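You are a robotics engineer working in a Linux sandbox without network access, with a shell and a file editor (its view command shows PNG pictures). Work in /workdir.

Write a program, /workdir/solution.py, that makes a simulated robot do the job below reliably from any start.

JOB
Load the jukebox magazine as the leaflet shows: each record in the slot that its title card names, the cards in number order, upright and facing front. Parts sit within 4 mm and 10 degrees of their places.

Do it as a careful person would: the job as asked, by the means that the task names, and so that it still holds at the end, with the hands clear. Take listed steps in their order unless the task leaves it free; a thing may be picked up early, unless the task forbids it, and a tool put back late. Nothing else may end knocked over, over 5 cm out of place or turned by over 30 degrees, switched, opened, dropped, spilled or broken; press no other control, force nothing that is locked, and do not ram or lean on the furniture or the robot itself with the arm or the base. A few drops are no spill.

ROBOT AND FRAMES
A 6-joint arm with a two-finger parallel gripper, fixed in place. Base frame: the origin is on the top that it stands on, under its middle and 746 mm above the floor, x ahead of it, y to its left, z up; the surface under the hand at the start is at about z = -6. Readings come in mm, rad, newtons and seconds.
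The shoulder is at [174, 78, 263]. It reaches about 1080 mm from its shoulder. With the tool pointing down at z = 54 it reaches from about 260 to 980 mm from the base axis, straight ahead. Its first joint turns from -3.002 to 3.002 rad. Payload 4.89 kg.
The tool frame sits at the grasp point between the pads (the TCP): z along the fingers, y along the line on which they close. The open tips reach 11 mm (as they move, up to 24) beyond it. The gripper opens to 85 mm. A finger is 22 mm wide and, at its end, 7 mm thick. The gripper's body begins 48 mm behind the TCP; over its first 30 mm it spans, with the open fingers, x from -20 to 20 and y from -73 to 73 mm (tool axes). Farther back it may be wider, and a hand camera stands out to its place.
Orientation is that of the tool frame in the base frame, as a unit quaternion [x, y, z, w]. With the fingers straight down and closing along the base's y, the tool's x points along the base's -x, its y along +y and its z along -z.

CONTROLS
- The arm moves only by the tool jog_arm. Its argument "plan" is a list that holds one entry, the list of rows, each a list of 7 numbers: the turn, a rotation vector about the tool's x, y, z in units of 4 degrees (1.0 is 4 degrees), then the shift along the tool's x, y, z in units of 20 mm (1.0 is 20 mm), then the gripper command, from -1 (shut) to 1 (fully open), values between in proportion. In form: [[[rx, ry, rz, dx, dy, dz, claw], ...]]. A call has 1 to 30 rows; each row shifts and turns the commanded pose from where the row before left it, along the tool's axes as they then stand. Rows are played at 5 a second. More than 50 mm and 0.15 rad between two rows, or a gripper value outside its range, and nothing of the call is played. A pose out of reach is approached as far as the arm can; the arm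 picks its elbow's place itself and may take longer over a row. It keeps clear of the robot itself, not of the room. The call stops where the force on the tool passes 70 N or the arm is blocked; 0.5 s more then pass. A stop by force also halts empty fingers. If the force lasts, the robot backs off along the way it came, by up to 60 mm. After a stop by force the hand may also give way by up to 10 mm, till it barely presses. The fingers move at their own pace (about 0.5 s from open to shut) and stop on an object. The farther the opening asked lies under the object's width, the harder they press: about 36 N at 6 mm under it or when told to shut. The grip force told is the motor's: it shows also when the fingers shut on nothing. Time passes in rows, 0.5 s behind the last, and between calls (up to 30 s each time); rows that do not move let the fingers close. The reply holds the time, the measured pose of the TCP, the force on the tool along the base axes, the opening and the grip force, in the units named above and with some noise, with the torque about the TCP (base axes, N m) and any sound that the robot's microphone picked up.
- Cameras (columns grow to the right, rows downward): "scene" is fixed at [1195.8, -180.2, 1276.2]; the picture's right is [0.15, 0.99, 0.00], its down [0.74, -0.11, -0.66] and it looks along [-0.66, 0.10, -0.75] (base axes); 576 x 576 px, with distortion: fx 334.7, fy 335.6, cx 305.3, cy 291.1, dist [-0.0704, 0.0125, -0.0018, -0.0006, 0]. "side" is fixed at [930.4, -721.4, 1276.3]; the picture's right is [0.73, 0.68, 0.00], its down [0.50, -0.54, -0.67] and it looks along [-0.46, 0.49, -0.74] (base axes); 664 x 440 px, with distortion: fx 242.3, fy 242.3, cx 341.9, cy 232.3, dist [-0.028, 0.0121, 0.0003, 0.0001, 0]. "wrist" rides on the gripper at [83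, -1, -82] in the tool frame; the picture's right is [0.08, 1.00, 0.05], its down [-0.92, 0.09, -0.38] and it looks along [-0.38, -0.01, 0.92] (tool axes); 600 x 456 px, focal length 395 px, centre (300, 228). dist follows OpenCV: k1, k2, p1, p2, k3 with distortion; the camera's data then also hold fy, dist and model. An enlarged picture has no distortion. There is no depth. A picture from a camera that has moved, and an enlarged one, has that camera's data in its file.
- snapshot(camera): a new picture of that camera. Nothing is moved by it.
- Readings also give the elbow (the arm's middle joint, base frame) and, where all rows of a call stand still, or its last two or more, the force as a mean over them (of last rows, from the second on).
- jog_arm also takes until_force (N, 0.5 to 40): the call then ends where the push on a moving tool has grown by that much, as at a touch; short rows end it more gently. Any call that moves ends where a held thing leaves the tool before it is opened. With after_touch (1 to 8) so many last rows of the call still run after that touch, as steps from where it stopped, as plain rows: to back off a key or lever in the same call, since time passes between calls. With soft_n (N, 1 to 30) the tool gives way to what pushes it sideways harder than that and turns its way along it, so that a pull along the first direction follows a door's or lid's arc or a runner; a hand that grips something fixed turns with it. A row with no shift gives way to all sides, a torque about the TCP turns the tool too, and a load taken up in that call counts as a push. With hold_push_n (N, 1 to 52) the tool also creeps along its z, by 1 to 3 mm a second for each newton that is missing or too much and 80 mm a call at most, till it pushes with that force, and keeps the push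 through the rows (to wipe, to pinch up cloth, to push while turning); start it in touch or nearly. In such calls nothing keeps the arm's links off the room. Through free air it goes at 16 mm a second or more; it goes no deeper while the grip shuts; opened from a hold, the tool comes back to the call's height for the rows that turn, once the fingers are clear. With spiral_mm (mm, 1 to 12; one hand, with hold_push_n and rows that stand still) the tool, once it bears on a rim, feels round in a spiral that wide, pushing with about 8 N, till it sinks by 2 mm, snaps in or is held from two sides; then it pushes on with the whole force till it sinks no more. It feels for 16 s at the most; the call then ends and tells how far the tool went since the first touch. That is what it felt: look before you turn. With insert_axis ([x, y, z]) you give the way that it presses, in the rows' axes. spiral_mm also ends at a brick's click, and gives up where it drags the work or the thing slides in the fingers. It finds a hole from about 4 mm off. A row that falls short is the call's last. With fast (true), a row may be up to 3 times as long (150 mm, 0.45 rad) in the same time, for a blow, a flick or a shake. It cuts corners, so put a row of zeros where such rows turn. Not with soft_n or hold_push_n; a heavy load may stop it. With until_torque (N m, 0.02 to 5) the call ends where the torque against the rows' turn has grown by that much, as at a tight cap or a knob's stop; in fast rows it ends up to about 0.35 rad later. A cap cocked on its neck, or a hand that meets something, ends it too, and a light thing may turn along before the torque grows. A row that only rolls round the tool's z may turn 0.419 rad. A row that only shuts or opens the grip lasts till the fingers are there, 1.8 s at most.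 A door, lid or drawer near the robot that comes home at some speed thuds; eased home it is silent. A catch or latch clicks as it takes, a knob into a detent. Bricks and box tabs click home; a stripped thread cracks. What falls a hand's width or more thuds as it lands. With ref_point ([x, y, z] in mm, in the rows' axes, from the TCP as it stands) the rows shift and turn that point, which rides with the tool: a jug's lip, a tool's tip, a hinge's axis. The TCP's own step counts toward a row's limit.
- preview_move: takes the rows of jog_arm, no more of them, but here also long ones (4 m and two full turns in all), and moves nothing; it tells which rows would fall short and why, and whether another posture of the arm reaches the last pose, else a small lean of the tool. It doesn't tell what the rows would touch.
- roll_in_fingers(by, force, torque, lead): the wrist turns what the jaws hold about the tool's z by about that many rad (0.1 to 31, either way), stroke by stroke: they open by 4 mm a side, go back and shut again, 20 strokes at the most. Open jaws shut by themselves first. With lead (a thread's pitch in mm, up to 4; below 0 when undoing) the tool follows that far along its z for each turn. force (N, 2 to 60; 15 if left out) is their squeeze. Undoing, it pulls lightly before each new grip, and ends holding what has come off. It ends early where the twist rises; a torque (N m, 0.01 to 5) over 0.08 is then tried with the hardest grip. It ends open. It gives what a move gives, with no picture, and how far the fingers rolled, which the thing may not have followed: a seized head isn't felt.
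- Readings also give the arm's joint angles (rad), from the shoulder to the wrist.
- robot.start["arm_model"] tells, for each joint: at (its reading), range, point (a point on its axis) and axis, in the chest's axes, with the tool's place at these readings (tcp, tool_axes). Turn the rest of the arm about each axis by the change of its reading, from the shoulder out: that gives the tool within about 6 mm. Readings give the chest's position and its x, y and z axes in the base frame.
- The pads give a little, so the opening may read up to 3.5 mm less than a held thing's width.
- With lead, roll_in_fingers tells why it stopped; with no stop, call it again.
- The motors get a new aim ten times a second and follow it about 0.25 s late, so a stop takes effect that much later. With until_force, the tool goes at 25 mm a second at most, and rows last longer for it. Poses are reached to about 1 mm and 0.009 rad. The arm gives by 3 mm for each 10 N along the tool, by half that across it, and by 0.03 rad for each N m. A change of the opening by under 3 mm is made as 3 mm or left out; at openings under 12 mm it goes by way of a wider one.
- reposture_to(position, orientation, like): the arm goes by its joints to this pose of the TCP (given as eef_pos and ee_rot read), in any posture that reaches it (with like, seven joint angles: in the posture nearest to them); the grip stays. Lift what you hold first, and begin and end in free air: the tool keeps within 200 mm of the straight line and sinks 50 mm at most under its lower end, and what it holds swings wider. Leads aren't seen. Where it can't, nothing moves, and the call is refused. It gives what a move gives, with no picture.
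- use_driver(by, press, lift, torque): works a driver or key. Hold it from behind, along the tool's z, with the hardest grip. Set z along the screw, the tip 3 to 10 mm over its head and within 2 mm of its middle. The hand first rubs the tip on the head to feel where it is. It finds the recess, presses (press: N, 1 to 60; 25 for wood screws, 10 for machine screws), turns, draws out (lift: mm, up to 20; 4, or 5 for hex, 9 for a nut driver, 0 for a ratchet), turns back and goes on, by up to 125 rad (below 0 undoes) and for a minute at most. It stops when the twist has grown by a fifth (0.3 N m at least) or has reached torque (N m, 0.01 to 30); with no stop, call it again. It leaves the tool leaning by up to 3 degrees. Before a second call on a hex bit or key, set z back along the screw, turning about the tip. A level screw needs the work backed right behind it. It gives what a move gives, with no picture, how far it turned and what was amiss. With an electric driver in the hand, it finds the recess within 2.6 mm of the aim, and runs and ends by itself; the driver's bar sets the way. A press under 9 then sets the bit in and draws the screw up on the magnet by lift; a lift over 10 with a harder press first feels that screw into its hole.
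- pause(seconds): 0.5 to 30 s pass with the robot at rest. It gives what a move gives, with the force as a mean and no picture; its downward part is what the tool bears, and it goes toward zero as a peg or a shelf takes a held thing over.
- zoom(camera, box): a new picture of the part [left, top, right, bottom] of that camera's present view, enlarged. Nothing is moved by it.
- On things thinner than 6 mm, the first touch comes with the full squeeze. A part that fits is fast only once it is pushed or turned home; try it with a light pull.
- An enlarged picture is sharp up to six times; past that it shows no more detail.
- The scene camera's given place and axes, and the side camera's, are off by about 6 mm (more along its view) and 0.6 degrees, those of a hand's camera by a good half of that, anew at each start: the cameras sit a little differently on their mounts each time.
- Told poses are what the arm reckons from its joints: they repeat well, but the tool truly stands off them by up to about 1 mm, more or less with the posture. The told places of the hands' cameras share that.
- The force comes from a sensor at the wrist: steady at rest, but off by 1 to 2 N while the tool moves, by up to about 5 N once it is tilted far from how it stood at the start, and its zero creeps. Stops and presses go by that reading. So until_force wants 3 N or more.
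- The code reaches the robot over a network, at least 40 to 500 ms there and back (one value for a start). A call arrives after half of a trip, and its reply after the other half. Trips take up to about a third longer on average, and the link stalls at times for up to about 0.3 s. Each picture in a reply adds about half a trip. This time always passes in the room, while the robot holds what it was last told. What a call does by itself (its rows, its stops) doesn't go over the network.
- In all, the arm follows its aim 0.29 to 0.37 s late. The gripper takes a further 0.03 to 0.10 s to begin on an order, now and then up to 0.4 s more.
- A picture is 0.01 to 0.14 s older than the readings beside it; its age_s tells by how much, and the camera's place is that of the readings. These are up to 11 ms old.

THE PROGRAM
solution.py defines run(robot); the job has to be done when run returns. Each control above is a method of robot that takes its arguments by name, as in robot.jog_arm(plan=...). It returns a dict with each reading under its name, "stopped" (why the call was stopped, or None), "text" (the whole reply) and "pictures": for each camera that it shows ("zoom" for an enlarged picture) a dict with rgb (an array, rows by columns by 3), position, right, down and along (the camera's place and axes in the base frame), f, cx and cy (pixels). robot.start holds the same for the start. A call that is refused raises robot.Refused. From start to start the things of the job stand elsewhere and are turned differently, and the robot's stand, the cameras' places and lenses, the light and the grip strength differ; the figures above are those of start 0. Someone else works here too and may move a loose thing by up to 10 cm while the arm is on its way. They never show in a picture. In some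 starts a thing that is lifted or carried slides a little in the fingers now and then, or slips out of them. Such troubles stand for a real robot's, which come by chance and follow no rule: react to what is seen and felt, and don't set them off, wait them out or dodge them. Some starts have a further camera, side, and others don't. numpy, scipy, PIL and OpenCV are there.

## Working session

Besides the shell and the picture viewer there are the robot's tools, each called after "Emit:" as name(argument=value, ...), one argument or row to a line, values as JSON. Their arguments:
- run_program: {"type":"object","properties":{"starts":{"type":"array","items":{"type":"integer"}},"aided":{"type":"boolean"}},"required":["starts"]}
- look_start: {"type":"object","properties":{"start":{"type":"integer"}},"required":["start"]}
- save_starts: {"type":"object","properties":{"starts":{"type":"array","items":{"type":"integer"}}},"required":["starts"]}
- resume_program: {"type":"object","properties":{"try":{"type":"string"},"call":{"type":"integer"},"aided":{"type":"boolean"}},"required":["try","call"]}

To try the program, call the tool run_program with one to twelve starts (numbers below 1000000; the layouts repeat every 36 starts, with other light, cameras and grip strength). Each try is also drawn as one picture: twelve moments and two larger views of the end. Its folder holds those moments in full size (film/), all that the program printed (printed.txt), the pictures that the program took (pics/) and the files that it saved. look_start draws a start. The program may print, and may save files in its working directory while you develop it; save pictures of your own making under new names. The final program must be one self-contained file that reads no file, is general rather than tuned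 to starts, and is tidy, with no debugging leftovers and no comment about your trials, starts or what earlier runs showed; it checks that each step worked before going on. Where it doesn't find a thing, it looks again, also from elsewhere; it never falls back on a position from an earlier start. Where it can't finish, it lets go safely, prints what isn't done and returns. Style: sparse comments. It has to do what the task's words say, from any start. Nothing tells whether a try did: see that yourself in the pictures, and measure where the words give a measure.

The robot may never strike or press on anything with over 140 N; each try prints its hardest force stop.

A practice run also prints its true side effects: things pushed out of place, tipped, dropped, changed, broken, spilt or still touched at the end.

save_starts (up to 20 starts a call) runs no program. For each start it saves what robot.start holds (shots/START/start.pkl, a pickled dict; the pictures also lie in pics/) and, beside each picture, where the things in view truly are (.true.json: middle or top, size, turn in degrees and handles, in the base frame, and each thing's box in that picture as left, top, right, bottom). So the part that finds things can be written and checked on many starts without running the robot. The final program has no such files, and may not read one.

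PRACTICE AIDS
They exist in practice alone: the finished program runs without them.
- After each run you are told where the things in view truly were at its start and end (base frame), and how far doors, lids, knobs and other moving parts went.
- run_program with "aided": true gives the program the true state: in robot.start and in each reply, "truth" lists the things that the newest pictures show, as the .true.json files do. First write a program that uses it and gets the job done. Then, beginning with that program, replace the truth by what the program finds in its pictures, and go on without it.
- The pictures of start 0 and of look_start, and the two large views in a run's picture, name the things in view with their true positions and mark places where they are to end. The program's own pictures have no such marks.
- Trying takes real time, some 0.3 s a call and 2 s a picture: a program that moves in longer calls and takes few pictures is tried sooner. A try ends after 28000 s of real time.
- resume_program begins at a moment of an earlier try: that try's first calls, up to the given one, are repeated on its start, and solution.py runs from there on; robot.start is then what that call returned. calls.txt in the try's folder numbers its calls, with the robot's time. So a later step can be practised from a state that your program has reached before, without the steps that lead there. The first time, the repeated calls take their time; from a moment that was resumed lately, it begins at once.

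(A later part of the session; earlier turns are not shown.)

Emit:
run_program(
  starts=[44],
  aided=true,
)

```text
start 44: the program ran to its end; ended at 56 s after 35 calls; force stops 0; side effects: none; picture: runs/014_start44/film.png
truly, at the start (base frame, mm): red record middle [809.0, 156.0, 88.0], turned 176.0 degrees; red title card middle [313.0, 193.0, 19.0], turned 176.0 degrees; yellow record middle [843.0, 265.0, 88.0], turned 176.0 degrees; yellow title card middle [223.0, 301.0, 19.0], turned 176.0 degrees; green record middle [786.0, 83.0, 88.0], turned 176.0 degrees; green title card middle [316.0, 244.0, 19.0], turned 176.0 degrees; blue record middle [820.0, 192.0, 88.0], turned 176.0 degrees; blue title card middle [217.0, 199.0, 19.0], turned 176.0 degrees; orange record middle [797.0, 119.0, 88.0], turned 176.0 degrees; orange title card middle [220.0, 250.0, 19.0], turned 176.0 degrees; purple record middle [832.0, 228.0, 88.0], turned 176.0 degrees; purple title card middle [319.0, 295.0, 19.0], turned 176.0 degrees; magazine leaflet middle [571.0, -129.0, 128.0], turned 171.0 degrees; record magazine middle [548.0, 207.0, 24.0], turned 168.0 degrees
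truly, at the end (base frame, mm): red record middle [809.0, 156.0, 88.0], turned 176.0 degrees; red title card middle [313.0, 193.0, 19.0], turned 176.0 degrees; yellow record middle [843.0, 265.0, 88.0], turned 176.0 degrees; yellow title card middle [223.0, 301.0, 19.0], turned 176.0 degrees; green record middle [786.0, 83.0, 88.0], turned 176.0 degrees; green title card middle [316.0, 244.0, 19.0], turned 176.0 degrees; blue record middle [820.0, 192.0, 88.0], turned 176.0 degrees; blue title card middle [217.0, 199.0, 19.0], turned 176.0 degrees; orange record middle [797.0, 119.0, 88.0], turned 176.0 degrees; orange title card middle [220.0, 250.0, 19.0], turned 176.0 degrees; purple record middle [832.0, 228.0, 88.0], turned 176.0 degrees; purple title card middle [319.0, 295.0, 19.0], turned 176.0 degrees; record magazine middle [548.0, 207.0, 24.0], turned 168.0 degrees
```

```bash
cd /workdir && cut -c1-330 runs/014_start44/log.txt
```

```text
   7.0 True [499.7 200.4 419.5] 87.08332463063137 [0.147, -0.063, 0.0, 1.698, 1.634, 1.573, 1.766]
  11.3 True [211.6 390.4 288.2] 87.08318049253423 [0.892, -0.124, 0.0, 2.087, 1.922, 1.602, 2.513]
  13.1 NOTE out of reach, approached as far as the arm can: row 4 (row 4: the arm would meet the robot's body; short by 14.0 mm and 0.105 rad)
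  14.4 False [175.4 353.9 293.3] 106.83319091218381 [0.888, -0.286, 0.0, 2.208, 1.92, 1.573, 2.164]
  15.6 NOTE out of reach, approached as far as the arm can: row 1 (row 1: the arm would meet the robot's body; short by 14.0 mm and 0.087 rad)
  17.0 False [177.4 352.5 292. ] 108.39182433935385 [0.881, -0.286, 0.0, 2.213, 1.925, 1.573, 2.131]
  21.3 True [320.5 300.  199.4] 175.87063467933825 [0.461, -0.031, 0.0, 2.248, 2.082, 1.491, 0.527]
  24.4 True [205.  200.4 198.5] 175.75714231763496 [0.37, -0.618, 0.0, 2.634, 2.018, 1.569, 0.443]
  25.8 NOTE out of reach, approached as far as the arm can: row 2 (row 2: the arm would meet the robot's body; short by 14.0 mm and 0.0 rad)
  27.1 False [205.2 200.2 131. ] 175.75781144766262 [0.368, -0.401, 0.0, 2.773, 2.374, 1.569, 0.442]
  29.9 True [204.1 199.8 199.7] 176.33043622168572 [0.367, -0.627, 0.0, 2.634, 2.009, 1.567, 0.433]
  32.6 True [204.5 200.  199.6] 176.31537426903037 [0.305, -0.534, 0.0, 2.569, 1.89, 1.517, 0.367]
  34.2 NOTE out of reach, approached as far as the arm can: row 3 (row 3: the arm would meet the robot's body; short by 7.0 mm and 0.0 rad)
  35.5 False [204.9 199.4  80.8] 176.30597902500915 [0.304, -0.093, 0.0, 2.777, 2.538, 1.517, 0.363]
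  38.4 True [204.4 200.  200.5] 175.76409392419654 [0.298, -0.539, 0.0, 2.569, 1.883, 1.511, 0.367]
  41.2 True [205.2 200.6 200.3] 175.8286900609474 [0.251, -0.435, 0.0, 2.508, 1.777, 1.471, 0.309]
  44.1 True [204.5 200.5  75.5] 175.94697101487185 [0.253, -0.016, 0.0, 2.707, 2.395, 1.471, 0.311]
  47.1 True [204.5 199.9 200.3] 175.85264506249612 [0.25, -0.438, 0.0, 2.508, 1.775, 1.471, 0.307]
  49.8 True [205.  200.4 200.7] 175.76214805588052 [0.213, -0.319, 0.0, 2.443, 1.669, 1.442, 0.257]
  52.7 True [204.1 200.5  75.6] 175.9811371481071 [0.215, 0.065, 0.0, 2.621, 2.231, 1.442, 0.257]
  55.7 True [204.1 200.1 200.2] 175.76994801278173 [0.213, -0.321, 0.0, 2.447, 1.67, 1.442, 0.255]
```

```bash
cd /workdir && ls -la . src dev && wc -l src/* dev/*.py && cat dev/build.sh && cat src/a_head.py src/b_mag.py
```

```text
.:
total 76
drwxr-xr-x  8 agent agent  4096 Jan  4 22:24 .
drwxr-xr-x 22 root  root   4096 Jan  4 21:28 ..
drwxr-xr-x  2 agent agent  4096 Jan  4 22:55 dev
drwxr-xr-x  2 agent agent  4096 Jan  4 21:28 pics
drwxr-xr-x 31 agent agent  4096 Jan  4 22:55 runs
drwxr-xr-x 38 agent agent  4096 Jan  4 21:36 shots
-rw-r--r--  1 agent agent 44314 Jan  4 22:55 solution.py
drwxr-xr-x  2 agent agent  4096 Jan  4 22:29 src
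drwxr-xr-x  3 agent agent  4096 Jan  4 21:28 start0

dev:
total 4324
drwxr-xr-x 2 agent agent    4096 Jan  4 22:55 .
drwxr-xr-x 8 agent agent    4096 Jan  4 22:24 ..
-rw-r--r-- 1 agent agent     961 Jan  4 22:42 S.py
-rw-r--r-- 1 agent agent   11672 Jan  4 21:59 aided.py
-rw-r--r-- 1 agent agent    2022 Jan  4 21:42 base.py
-rwxr-xr-x 1 agent agent     148 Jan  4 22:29 build.sh
-rw-r--r-- 1 agent agent    1336 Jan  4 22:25 cal.pkl
-rw-r--r-- 1 agent agent    2666 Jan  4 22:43 expA.py
-rw-r--r-- 1 agent agent    1804 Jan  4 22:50 expB.py
-rw-r--r-- 1 agent agent     550 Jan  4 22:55 expC.py
-rw-r--r-- 1 agent agent    2021 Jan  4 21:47 geo1.py
-rw-r--r-- 1 agent agent    1260 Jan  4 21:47 geo2.py
-rw-r--r-- 1 agent agent     602 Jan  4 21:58 io_.py
-rw-r--r-- 1 agent agent    3995 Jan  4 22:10 lib.py
-rw-r--r-- 1 agent agent 2664964 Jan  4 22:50 m1.png
-rw-r--r-- 1 agent agent 1551750 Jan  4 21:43 m2.png
-rw-r--r-- 1 agent agent     868 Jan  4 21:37 mont.py
-rw-r--r-- 1 agent agent     361 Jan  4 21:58 show.py
-rw-r--r-- 1 agent agent     311 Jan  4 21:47 t.py
-rw-r--r-- 1 agent agent    1294 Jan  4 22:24 t1.py
-rw-r--r-- 1 agent agent    1143 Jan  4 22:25 t2.py
-rw-r--r-- 1 agent agent     999 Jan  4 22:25 t3.py
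-rw-r--r-- 1 agent agent    1065 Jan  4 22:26 t4.py
-rw-r--r-- 1 agent agent     337 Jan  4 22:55 t5.py
-rw-r--r-- 1 agent agent     985 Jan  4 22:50 t6.py
-rw-r--r-- 1 agent agent    1205 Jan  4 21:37 tab.py
-rw-r--r-- 1 agent agent   87014 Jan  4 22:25 truths.pkl
-rw-r--r-- 1 agent agent    6112 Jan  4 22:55 wrap.py
-rw-r--r-- 1 agent agent     216 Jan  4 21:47 x0.npy

src:
total 56
drwxr-xr-x 2 agent agent  4096 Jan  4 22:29 .
drwxr-xr-x 8 agent agent  4096 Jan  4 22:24 ..
-rw-r--r-- 1 agent agent  3306 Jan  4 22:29 a_head.py
-rw-r--r-- 1 agent agent  5326 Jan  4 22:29 b_mag.py
-rw-r--r-- 1 agent agent  5160 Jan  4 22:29 c_rec.py
-rw-r--r-- 1 agent agent  3674 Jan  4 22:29 d_card.py
-rw-r--r-- 1 agent agent  4226 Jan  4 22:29 m_arm.py
-rw-r--r-- 1 agent agent 15960 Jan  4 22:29 p_job.py
   96 src/a_head.py
  106 src/b_mag.py
  115 src/c_rec.py
   76 src/d_card.py
   93 src/m_arm.py
  316 src/p_job.py
   16 dev/S.py
  264 dev/aided.py
   63 dev/base.py
   42 dev/expA.py
   31 dev/expB.py
   15 dev/expC.py
   44 dev/geo1.py
   24 dev/geo2.py
   15 dev/io_.py
  101 dev/lib.py
   16 dev/mont.py
    9 dev/show.py
    2 dev/t.py
   26 dev/t1.py
   17 dev/t2.py
   18 dev/t3.py
   16 dev/t4.py
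    6 dev/t5.py
   15 dev/t6.py
   14 dev/tab.py
  102 dev/wrap.py
 1658 total
#!/bin/bash
# build.sh [extra files appended]
cd /workdir; cat src/[a-y]_*.py "$@" > solution.py; python3 -c "import solution" && wc -l solution.py
"""Loads the jukebox magazine: the records into their slots, then the title cards into the rails."""
import cv2
import numpy as np
from scipy import ndimage
from scipy.optimize import least_squares, linear_sum_assignment
from scipy.spatial.transform import Rotation as Rot

UP = np.array([0.0, 0.0, 1.0])


class Trouble(Exception):
    """A step did not work."""


class Slipped(Trouble):
    """The held part has left the fingers."""


def unit(v):
    return np.asarray(v, float) / np.linalg.norm(v, axis=-1, keepdims=True)


def wrap(angle):
    return (angle + np.pi) % (2 * np.pi) - np.pi


def about_z(angle):
    c, s = np.cos(angle), np.sin(angle)
    return np.array([[c, -s, 0], [s, c, 0], [0, 0, 1.0]])


def heading(v):
    return np.arctan2(v[1], v[0])


def grid(xs, ys, zs):
    return np.squeeze(np.stack(np.meshgrid(xs, ys, zs, indexing='ij'), -1)).astype(float)


class Frame:
    """Place, axes and scale of a thing; calling it maps model points to the base frame."""

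    def __init__(self, origin, axes, scale=1.0):
        self.origin, self.scale = np.array(origin, float), scale
        self.axes = axes if np.ndim(axes) else about_z(axes)
        self.yaw = heading(self.axes[:, 0])

    def __call__(self, *point):
        return self.origin + self.scale * np.squeeze(point) @ self.axes.T

    def __add__(self, shift):
        return Frame(self.origin + shift, self.axes, self.scale)

    def at_height(self, z):
        return self + (z - self.origin[2]) * UP

    def local(self, points):
        return (points - self.origin) @ self.axes / self.scale


class View:
    """A picture with its camera; mount is the camera's offset from its told pose."""

    def __init__(self, picture, mount):
        self.rgb = picture['rgb'].astype(np.float32)
        self.told = np.array(picture['position'], float)
        self.told_axes = Rot.from_matrix(np.column_stack([picture[k] for k in ('right', 'down', 'along')])).as_matrix()
        self.f, self.middle = picture['f'], np.array([picture['cx'], picture['cy']]) - 0.5
        self.remount(mount)

    def remount(self, mount):
        self.eye = self.told + self.told_axes @ mount[:3]
        self.axes = self.told_axes @ Rot.from_rotvec(mount[3:]).as_matrix()

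    def project(self, points):
        d = (points - self.eye) @ self.axes
        return d[..., :2] / np.maximum(d[..., 2:], 1) * self.f + self.middle

    def on_plane(self, pixels, point, normal=UP):
        rays = np.insert((pixels - self.middle) / self.f, 2, 1, axis=-1) @ self.axes.T
        return self.eye + rays * ((point - self.eye) @ normal / (rays @ normal))[..., None]

    def pixel_size(self, point):
        return (point - self.eye) @ self.axes[:, 2] / self.f

    def at(self, pixels, image=None):
        """Interpolated values at these pixels, NaN outside the picture."""
        image = self.rgb if image is None else image
        flat = pixels.reshape(-1, 2).astype(np.float32)
        padded = np.resize(flat, (len(flat) // 1024 + 1, 1024, 2))
        values = cv2.remap(image, padded, None, cv2.INTER_LINEAR, borderValue=(np.nan,) * 4)
        return values.reshape((-1,) + image.shape[2:])[:len(flat)].reshape(pixels.shape[:-1] + image.shape[2:])

    def sample(self, points, image=None):
        return self.at(self.project(points), image)


# The magazine's frame lies amid the ten red marks of its number strip: x from slot 1 to 10, y to the back.
SLOT_PITCH = 24.0
MARKS = grid((np.arange(10) - 4.5) * SLOT_PITCH, 0, 0)
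MARK_HEIGHT = 60.0
POCKETS = [(x, y, z) for y, z in ((-26.0, -7.6), (-66.0, -31.5)) for x in (-88, 0, 88)]


def guess_magazine(view):
    """Score and frame of the best place where a dark block lies behind a light strip and grey rails."""
    cell, found = 4.0, []
    light = cv2.GaussianBlur(np.log(view.rgb.max(2) + 20), (0, 0), 1)
    middle = view.on_plane(np.array(view.rgb.shape[1::-1]) / 2, (MARK_HEIGHT - 5) * UP)
    steps = np.arange(-480, 480, cell)
    cells = grid(steps, steps, 0)
    for yaw in np.radians(np.arange(0, 360, 2)):
        points = Frame(middle, yaw)(cells)
        plan = view.sample(points, light)
        inside = np.isfinite(plan).astype(np.float32)
        plan = np.nan_to_num(plan)

        def means(xs, y, width, depth):
            size = (round(depth / cell) | 1, round(width / cell) | 1)
            share = cv2.blur(inside, size)
            mean = cv2.blur(plan, size) / np.where(share > 0.3, share, np.nan)
            return np.array([np.roll(mean, (-round(x / cell), -round(y / cell)), (0, 1)) for x in xs])

        xs = np.linspace(-104, 104, 5)
        near, far, rails = means(xs, 44, 48, 56), means(xs, 112, 48, 56), means(xs, -36, 48, 32)
        strip, gap = means(xs, -4, 48, 4), means(xs, 12, 48, 8)
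        beside, behind = means((-152, 152), 80, 24, 100), means(xs, 192, 48, 24)
        score = sum(np.nan_to_num(np.clip(step / full, -1, 1)).mean(0) for step, full in (
            (strip - gap, 1.2), (strip - rails, 0.4), (rails - near, 0.4), (behind - far, 0.8),
            (beside - near[::4], 1.2), (0.3 - abs(near - far), 0.3)))
        best = np.unravel_index(score.argmax(), score.shape)
        found.append((score[best] / 6, Frame(points[best], yaw)))
    return max(found, key=lambda entry: entry[0])


def red_spots(view, distance):
    """Middles of the small red spots that touch something light."""
    mm = view.f / distance
    red = np.log((view.rgb[..., 0] + 25) / (view.rgb[..., 1] + 25))
    red = cv2.GaussianBlur(red, (0, 0), 0.5 * mm)
    disc = cv2.getStructuringElement(cv2.MORPH_ELLIPSE, (int(8 * mm) | 1,) * 2)
    red -= cv2.morphologyEx(red, cv2.MORPH_OPEN, disc)
    spots, reach = [], int(4 * mm) + 1
    for v, u in np.argwhere((red == cv2.dilate(red, disc)) & (red > 0.13)):
        patch = red[max(v - reach, 0):v + reach + 1, max(u - reach, 0):u + reach + 1] - 0.5 * red[v, u]
        if patch.shape == (2 * reach + 1,) * 2:
            parts = ndimage.label(patch > 0)[0]
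            spot = parts == parts[reach, reach]
            if spot.sum() == spot[1:-1, 1:-1].sum():
                spots.append(np.add(ndimage.center_of_mass(patch * spot)[::-1], (u - reach, v - reach)))
    return np.reshape(spots, (-1, 2))


def match_marks(view, guess, reach, turn, needed):
    """Pixels of the ten marks (NaN where unseen) for a magazine near the guess, or None."""
    spots = red_spots(view, view.f * view.pixel_size(guess.origin))
    places = guess.local(view.on_plane(spots, guess.origin))[:, :2] @ [1, 1j]
    near = (abs(places.real) < 130 + reach) & (abs(places.imag) < 130 * turn + reach)
    spots, places = spots[near], places[near]
    best, best_score = None, 0
    for place in places:
        for step in np.concatenate([(places - place) / n for n in range(1, 10)]):
            if abs(abs(step) / SLOT_PITCH - 1) > 0.14 or abs(np.angle(step)) > turn:
                continue
            for first in range(11 - needed):
                row = place + step * (np.arange(10) - first)
                gaps = abs(row[:, None] - places)
                hit = gaps.min(1) < 1.6
                shift = abs((row - MARKS[:, 0])[hit].mean())
                score = hit.sum() - 0.1 * gaps.min(1)[hit].mean() - 0.005 * shift
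                if hit.sum() >= needed and shift < reach and score > best_score:
                    best, best_score = np.where(hit[:, None], spots[gaps.argmin(1)], np.nan), score
    return best


def calibrate(sightings, guess, table):
    """The magazine's frame, the camera's mount and the misfit (mm), from the marks seen in several views."""

    def magazine(x):
        return Frame([x[0], x[1], table + MARK_HEIGHT * x[3]], x[2], x[3])

    def misfit(x):
        marks, errors = magazine(x)(MARKS), [x[4:7] / 20, x[7:] / 0.04]
        for view, pixels in sightings:
            view.remount(x[4:])
            errors.append(np.nan_to_num(view.project(marks) - pixels).ravel() * view.pixel_size(guess.origin))
        return np.concatenate(errors)

    x = least_squares(misfit, np.r_[guess.origin[:2], guess.yaw, guess.scale, np.zeros(6)], x_scale='jac').x
    x = least_squares(misfit, x, loss='soft_l1', f_scale=0.3, x_scale='jac').x
    return magazine(x), x[4:], np.sqrt(np.mean(misfit(x) ** 2))


def refit_magazine(view, pixels, old):
    seen = np.isfinite(pixels[:, 0])
    places, xs = old.local(view.on_plane(pixels[seen], old.origin)), MARKS[seen, 0]
    turn = heading((xs - xs.mean()) @ places)
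    if abs(turn) * np.ptp(xs) < 1:
        turn *= (np.ptp(xs) / 300) ** 2
    new = Frame(old(places.mean(0)), old.yaw + turn, old.scale)
    return Frame(new(-xs.mean(), 0, 0), new.axes, old.scale)
```

```bash
cd /workdir && cat src/c_rec.py src/d_card.py src/m_arm.py
```

```text
class Outline:
    """Edge of a flat part in its own frame (x along it, y through it, z up), with outward normals."""

    def __init__(self, points, normals, thickness):
        self.points, self.normals = points, normals
        self.thickness = np.broadcast_to(thickness, len(points))
        self.tangents = np.cross(normals, [0, 1, 0])

    def part(self, keep):
        return Outline(self.points[keep], self.normals[keep], self.thickness[keep])

    def silhouette(self, frame, view):
        sight = frame.local(view.eye) - self.points
        side = -np.sign(sight[:, 1] * (sight * self.normals).sum(1))
        return self.points + np.outer(side * self.thickness, [0, 0.5, 0])


RECORD_RADIUS = 87.0
RECORD_HEIGHT = 41.0


def record_outline(angles):
    normals = np.column_stack([np.sin(angles), 0 * angles, np.cos(angles)])
    return Outline(RECORD_RADIUS * normals, normals, 2.0)


RECORD_TOP = record_outline(np.linspace(-1.5, 1.5, 61))


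def tint(rgb):
    """Colour in which shading counts for little."""
    logs = np.log(rgb + 15)
    return logs - 0.7 * logs.mean(-1, keepdims=True)


def hue(rgb):
    r, g, b = np.moveaxis(rgb, -1, 0)
    return np.arctan2(np.sqrt(3) * (g - b), 2 * r - g - b)


def edge_field(view, blur):
    """Colour edges as vectors of their doubled angle, about 1 long where they are clear."""
    gy, gx = np.gradient(cv2.GaussianBlur(tint(view.rgb), (0, 0), 1), axis=(0, 1))
    field = np.dstack([(gx * gx - gy * gy).sum(2), (2 * gx * gy).sum(2)])
    return cv2.GaussianBlur(field / ((gx * gx + gy * gy).sum(2, keepdims=True) + 0.003), (0, 0), blur)


def edge_support(view, field, points, tangents):
    pixels = view.project(points)
    du, dv = np.moveaxis(unit(view.project(points + tangents) - pixels), -1, 0)
    a, b = np.moveaxis(np.nan_to_num(view.at(pixels, field)), -1, 0)
    return a * (dv * dv - du * du) - b * 2 * du * dv


def fit_outline(views, outline, frame, slack, reaches=(4, 2.5, 1.5, 1.5)):
    """Pulls a part's frame onto the colour edges; slack bounds its shift (mm) and turn (rad) per axis.

    Gives the frame and the share of the outline that lies on edges.
    """
    images = [tint(cv2.GaussianBlur(view.rgb, (0, 0), 0.7)) for view in views]

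    def moved(x):
        return Frame(frame.origin + frame.axes @ x[:3], frame.axes @ Rot.from_rotvec(x[3:]).as_matrix(), frame.scale)

    def edges(view, image, now, reach):
        points, mm = outline.silhouette(now, view), 1 / view.pixel_size(now.origin)
        pixels = view.project(now(points))
        across = unit(view.project(now(points + outline.tangents)) - pixels)[:, ::-1] * [1, -1]
        steps = np.arange(-reach * mm - 2, reach * mm + 2, 0.25)
        line = pixels[:, None] + steps[:, None] * across[:, None]
        strength, slope = (np.linalg.norm(np.nan_to_num(p[:, 6:] - p[:, :-6]), axis=2) for p in (view.at(line, image), view.at(line)))
        steps = steps[3:-3]
        near = steps[(strength * np.exp(-0.5 * (steps / steps[0]) ** 2)).argmax(1)]
        weights = slope ** 2 * (abs(steps - near[:, None]) < 2) + 1e-9
        found = pixels + across * ((weights @ steps) / weights.sum(1))[:, None]
        clear = strength.max(1) > 0.05
        return view, points[clear], found[clear], across[clear] / mm

    def gaps(x):
        return np.concatenate([((v.project(moved(x)(p).reshape(-1, 3)) - q) * n).sum(1) for v, p, q, n in seen])

    x = np.zeros(6)
    for reach in reaches:
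        seen = [edges(view, image, moved(x), reach) for view, image in zip(views, images)]
        for _ in range(3):
            weights = 1 / np.hypot(1, gaps(x) / (0.25 * reach))
            x = least_squares(lambda x: np.r_[gaps(x) * weights, x / slack], x, x_scale=slack).x
    return moved(x), (abs(gaps(x)) < 0.8).sum() / len(outline.points) / len(views)


def find_records(views, magazine):
    """Frames of the records that stand side by side, faces to the front, left of the magazine."""
    fields = [edge_field(view, 1.5 / view.pixel_size(magazine(-270, 20, 100))) for view in views]
    arc = record_outline(np.linspace(-1.3, 1.3, 11))
    centres = magazine(grid(np.arange(-380, -170, 3.0), np.arange(-220, 260, 2.5), RECORD_HEIGHT))
    best = 0, []
    for yaw in magazine.yaw + np.radians(np.arange(-39, 40, 3)):
        turned = Frame(np.zeros(3), yaw, magazine.scale)
        points = centres[:, :, None] + turned(arc.points)
        score = sum(edge_support(v, f, points, turned(arc.tangents)).mean(2) for v, f in zip(views, fields))
        total, frames = 0, []
        for _ in range(6):
            centre = centres[np.unravel_index(score.argmax(), score.shape)]
            total += score.max()
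            frames.append(Frame(centre, yaw, magazine.scale))
            score[abs(frames[-1].local(centres)[..., 1]) < 30] = 0
        best = max(best, (total, frames), key=lambda entry: entry[0])
    return [fit_outline(views, RECORD_TOP, frame, [5, 5, 2, 0.01, 1e-4, 0.05]) for frame in best[1]]


def record_colour(views, frame):
    view = max(views, key=lambda view: abs(unit(frame.local(view.eye))[1]))
    return np.nanmedian(view.sample(frame(0.96 * RECORD_TOP.points[15:-15])), axis=0)


CARD = np.array([80.0, 3.0, 38.0])
CARD_HEIGHT = -33.3
FACE = -CARD[1] / 2


def card_outline():
    """The card's rim, then the edges of the number box and title label printed on its face."""
    xs, zs = np.linspace(-1, 1, 21), np.linspace(-1, 1, 9)
    lines = [(grid(37 * xs, 0, 19 * side), [0, 0, side], CARD[1]) for side in (1, -1)]
    lines += [(grid(40 * side, 0, 16 * zs), [side, 0, 0], CARD[1]) for side in (1, -1)]
    lines += [(grid(35 * xs, FACE, z), [0, 0, 1], 0) for z in (11.1, -9.1)]
    lines += [(grid(x, FACE, 1 + 8 * zs), [1, 0, 0], 0) for x in (-37.3, -19.3, 37.3)]
    points, normals, thickness = zip(*lines)
    counts = [len(line) for line in points]
    return Outline(np.vstack(points), np.repeat(normals, counts, 0), np.repeat(thickness, counts))


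CARD_EDGES = card_outline()
CARD_STANDING = CARD_EDGES.part((CARD_EDGES.points[:, 2] > -3) | (CARD_EDGES.thickness == 0))
CARD_BAND = grid(np.linspace(-35, 35, 8), FACE, 15.5)
CARD_LABEL = grid(np.linspace(-15, 34, 5), FACE, [-6, 8]).reshape(-1, 3)
CARD_BOX = grid([-35.5, -21.5], FACE, [-5, 7]).reshape(-1, 3)


def whiteness(view):
    return np.log(cv2.GaussianBlur(view.rgb.min(2), (0, 0), 1) + 15)


def print_support(view, white, centres, turned):
    """How well a light label stands out from the number box and the coloured band at these places."""
    label, band, box = (np.sort(view.sample(centres[..., None, :] + turned(points), white), -1)
                        for points in (CARD_LABEL, CARD_BAND, CARD_BOX))
    contrast = np.minimum(label[..., 2] - band[..., -2], label[..., 2] - box[..., -2])
    return np.nan_to_num(np.clip(contrast / 0.5, -1, 1))


def find_cards(view, centres, yaws, scale, count):
    """Scored frames of upright cards that face the camera from among these places."""
    field, white = edge_field(view, 1.2), whiteness(view)
    centres, outline, found = centres.reshape(-1, 3), CARD_STANDING.part(slice(None, None, 2)), []
    for yaw in yaws:
        turned = Frame(np.zeros(3), yaw, scale)
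        score = print_support(view, white, centres, turned)
        likely = np.argsort(-score)[:600]
        points = centres[likely, None] + turned(outline.points)
        score = score[likely] / 2 + edge_support(view, field, points, turned(outline.tangents)).mean(1)
        found += [(s, centre, yaw) for s, centre in zip(score, centres[likely])]
    cards = []
    for score, centre, yaw in sorted(found, key=lambda entry: -entry[0]):
        if score < 0.3 or len(cards) == count:
            break
        if all((abs(card.local(centre)[:2]) > [70, 25]).any() for card, _ in cards):
            cards.append((Frame(centre, yaw, scale), score))
    return cards


def card_colour(views, card):
    return np.nanmedian([view.sample(card(CARD_BAND)) for view in views], axis=(0, 1))


def strip_figures(view, magazine):
    """The strip's ten numbers, each at a few sizes, as patterns for reading the cards."""
    slope = np.array([[1, 0, 0], [0, 0, 0], unit([0, 12, 18.9])])
    patch = grid(np.arange(-7.5, 7.5, 0.4), 0, np.arange(-8.4, 8.4, 0.4))
    sizes = [(1.06, 1.12, 1.18)] * 9 + [(0.81, 0.86, 0.91)]
    return [[np.nan_to_num(-view.sample(magazine(mark + (patch / size - [0, 0, 10.3]) @ slope))[..., 0]) for size in some]
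            for mark, some in zip(MARKS, sizes)]


def number_scores(views, card, figures):
    box = card(grid(np.arange(-38.5, -18, 0.4), FACE, np.arange(-11, 13, 0.4)))
    patches = [np.nan_to_num(view.sample(box)[..., 1]) for view in views]
    return np.array([max(cv2.matchTemplate(patch, figure, cv2.TM_CCOEFF_NORMED).max() for figure in sizes for patch in patches)
                     for sizes in figures])


TIP = 24.0  # how far the shut fingers reach beyond the TCP


def tool_axes(head, pitch=0.0, roll=0.0):
    """Fingers down, with the camera toward head; pitch leans the wrist to the camera's side."""
    return Rot.from_euler('ZYX', [head, pitch, np.pi + roll]).as_matrix()


def face_grasp(part, x, z, lean=0.0):
    """Tool pose with the fingertips on the two faces of a part, at this point of it."""
    axes = part.axes @ tool_axes(0, lean)
    return Frame(part(x, 0, z) - TIP * axes[:, 2], axes)


class Arm:
    def __init__(self, robot):
        self.robot = robot
        self.claw, self.held_width = 1.0, 0.0
        self.pivot = np.array(robot.start['arm_model']['point'][0], float)
        self.read(robot.start)
        self.aim = self.pose

    def read(self, reply):
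        self.pose = Frame(reply['eef_pos'], Rot.from_quat(reply['ee_rot']).as_matrix())
        self.force = np.array(reply.get('mean force', reply['contact_force']), float)
        self.width, self.stopped = reply['grip_width'], reply.get('stopped')
        if self.held_width and (self.width < 0.4 * self.held_width or 'left the tool' in str(self.stopped)):
            self.held_width, self.aim = 0.0, self.pose
            raise Slipped('it slipped out of the fingers')

    def easy_head(self, place):
        """The heading at which the last joint is in the middle of its range."""
        d = place - self.pivot
        return np.pi + heading(d) - np.arcsin(min(1, 135 / np.hypot(d[0], d[1])))

    def coordinates(self, pose):
        head, pitch, roll = Rot.from_matrix(pose.axes * [1, -1, -1]).as_euler('ZYX')
        easy = self.easy_head(pose(0, 0, -242))
        return np.r_[pose.origin, easy + wrap(head - easy), pitch, roll]

    def travel(self, *stops, step=45.0, **options):
        """Goes through the poses in straight lines; tells whether the last was reached."""
        poses, here = [], self.coordinates(self.aim)
        for there in map(self.coordinates, stops):
            way = there - here
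            count = int(np.ceil(max(np.linalg.norm(way[:3]) / step, np.linalg.norm(way[3:]) / 0.12, 1)))
            poses += [Frame(p[:3], tool_axes(*p[3:])) for p in np.linspace(here, there, count + 1)[1:]]
            here = there
        for first in range(0, len(poses), 30):
            rows = []
            for pose in poses[first:first + 30]:
                turn = Rot.from_matrix(self.aim.axes.T @ pose.axes).as_rotvec(degrees=True)
                rows.append([*turn / 4, *self.aim.local(pose.origin) / 20, self.claw])
                self.aim = pose
            self.read(self.robot.jog_arm(plan=[np.array(rows).tolist()], **options))
            twist = Rot.from_matrix(self.aim.axes.T @ self.pose.axes).magnitude()
            if self.stopped or np.linalg.norm(self.pose.origin - self.aim.origin) > 5 or twist > 0.04:
                self.aim = self.pose
                return False
        return True

    def move(self, *stops, **options):
        if not self.travel(*stops, **options):
            raise Trouble(f'the arm did not get there ({self.stopped or "out of reach"})')

    def rest(self):
        self.read(self.robot.pause(seconds=0.5))
        return self.force

    def settle(self):
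        """Rests in free air and takes the arm's standing error into account from here on."""
        self.rest()
        twist = Rot.from_matrix(self.aim.axes.T @ self.pose.axes).as_rotvec()
        self.aim = Frame((self.aim.origin + self.pose.origin) / 2, self.aim.axes @ Rot.from_rotvec(twist / 2).as_matrix())
        return self.force

    def touch(self, limit):
        """Feels its way toward a pose until something is met."""
        if self.travel(limit, step=1.5, until_force=4) or not self.stopped:
            raise Trouble('nothing was felt where something should be')
        return self.pose

    def open(self, opening):
        self.claw, self.held_width = opening / 42.5 - 1, 0.0
        self.read(self.robot.jog_arm(plan=[[[0] * 6 + [self.claw]]]))

    def take(self, width):
        self.open(max(width - 8, 0))
        if not max(0.4 * width, width - 4.5) < self.width < width + 2:
            raise Trouble('the fingers did not close on it')
        self.held_width = self.width
```

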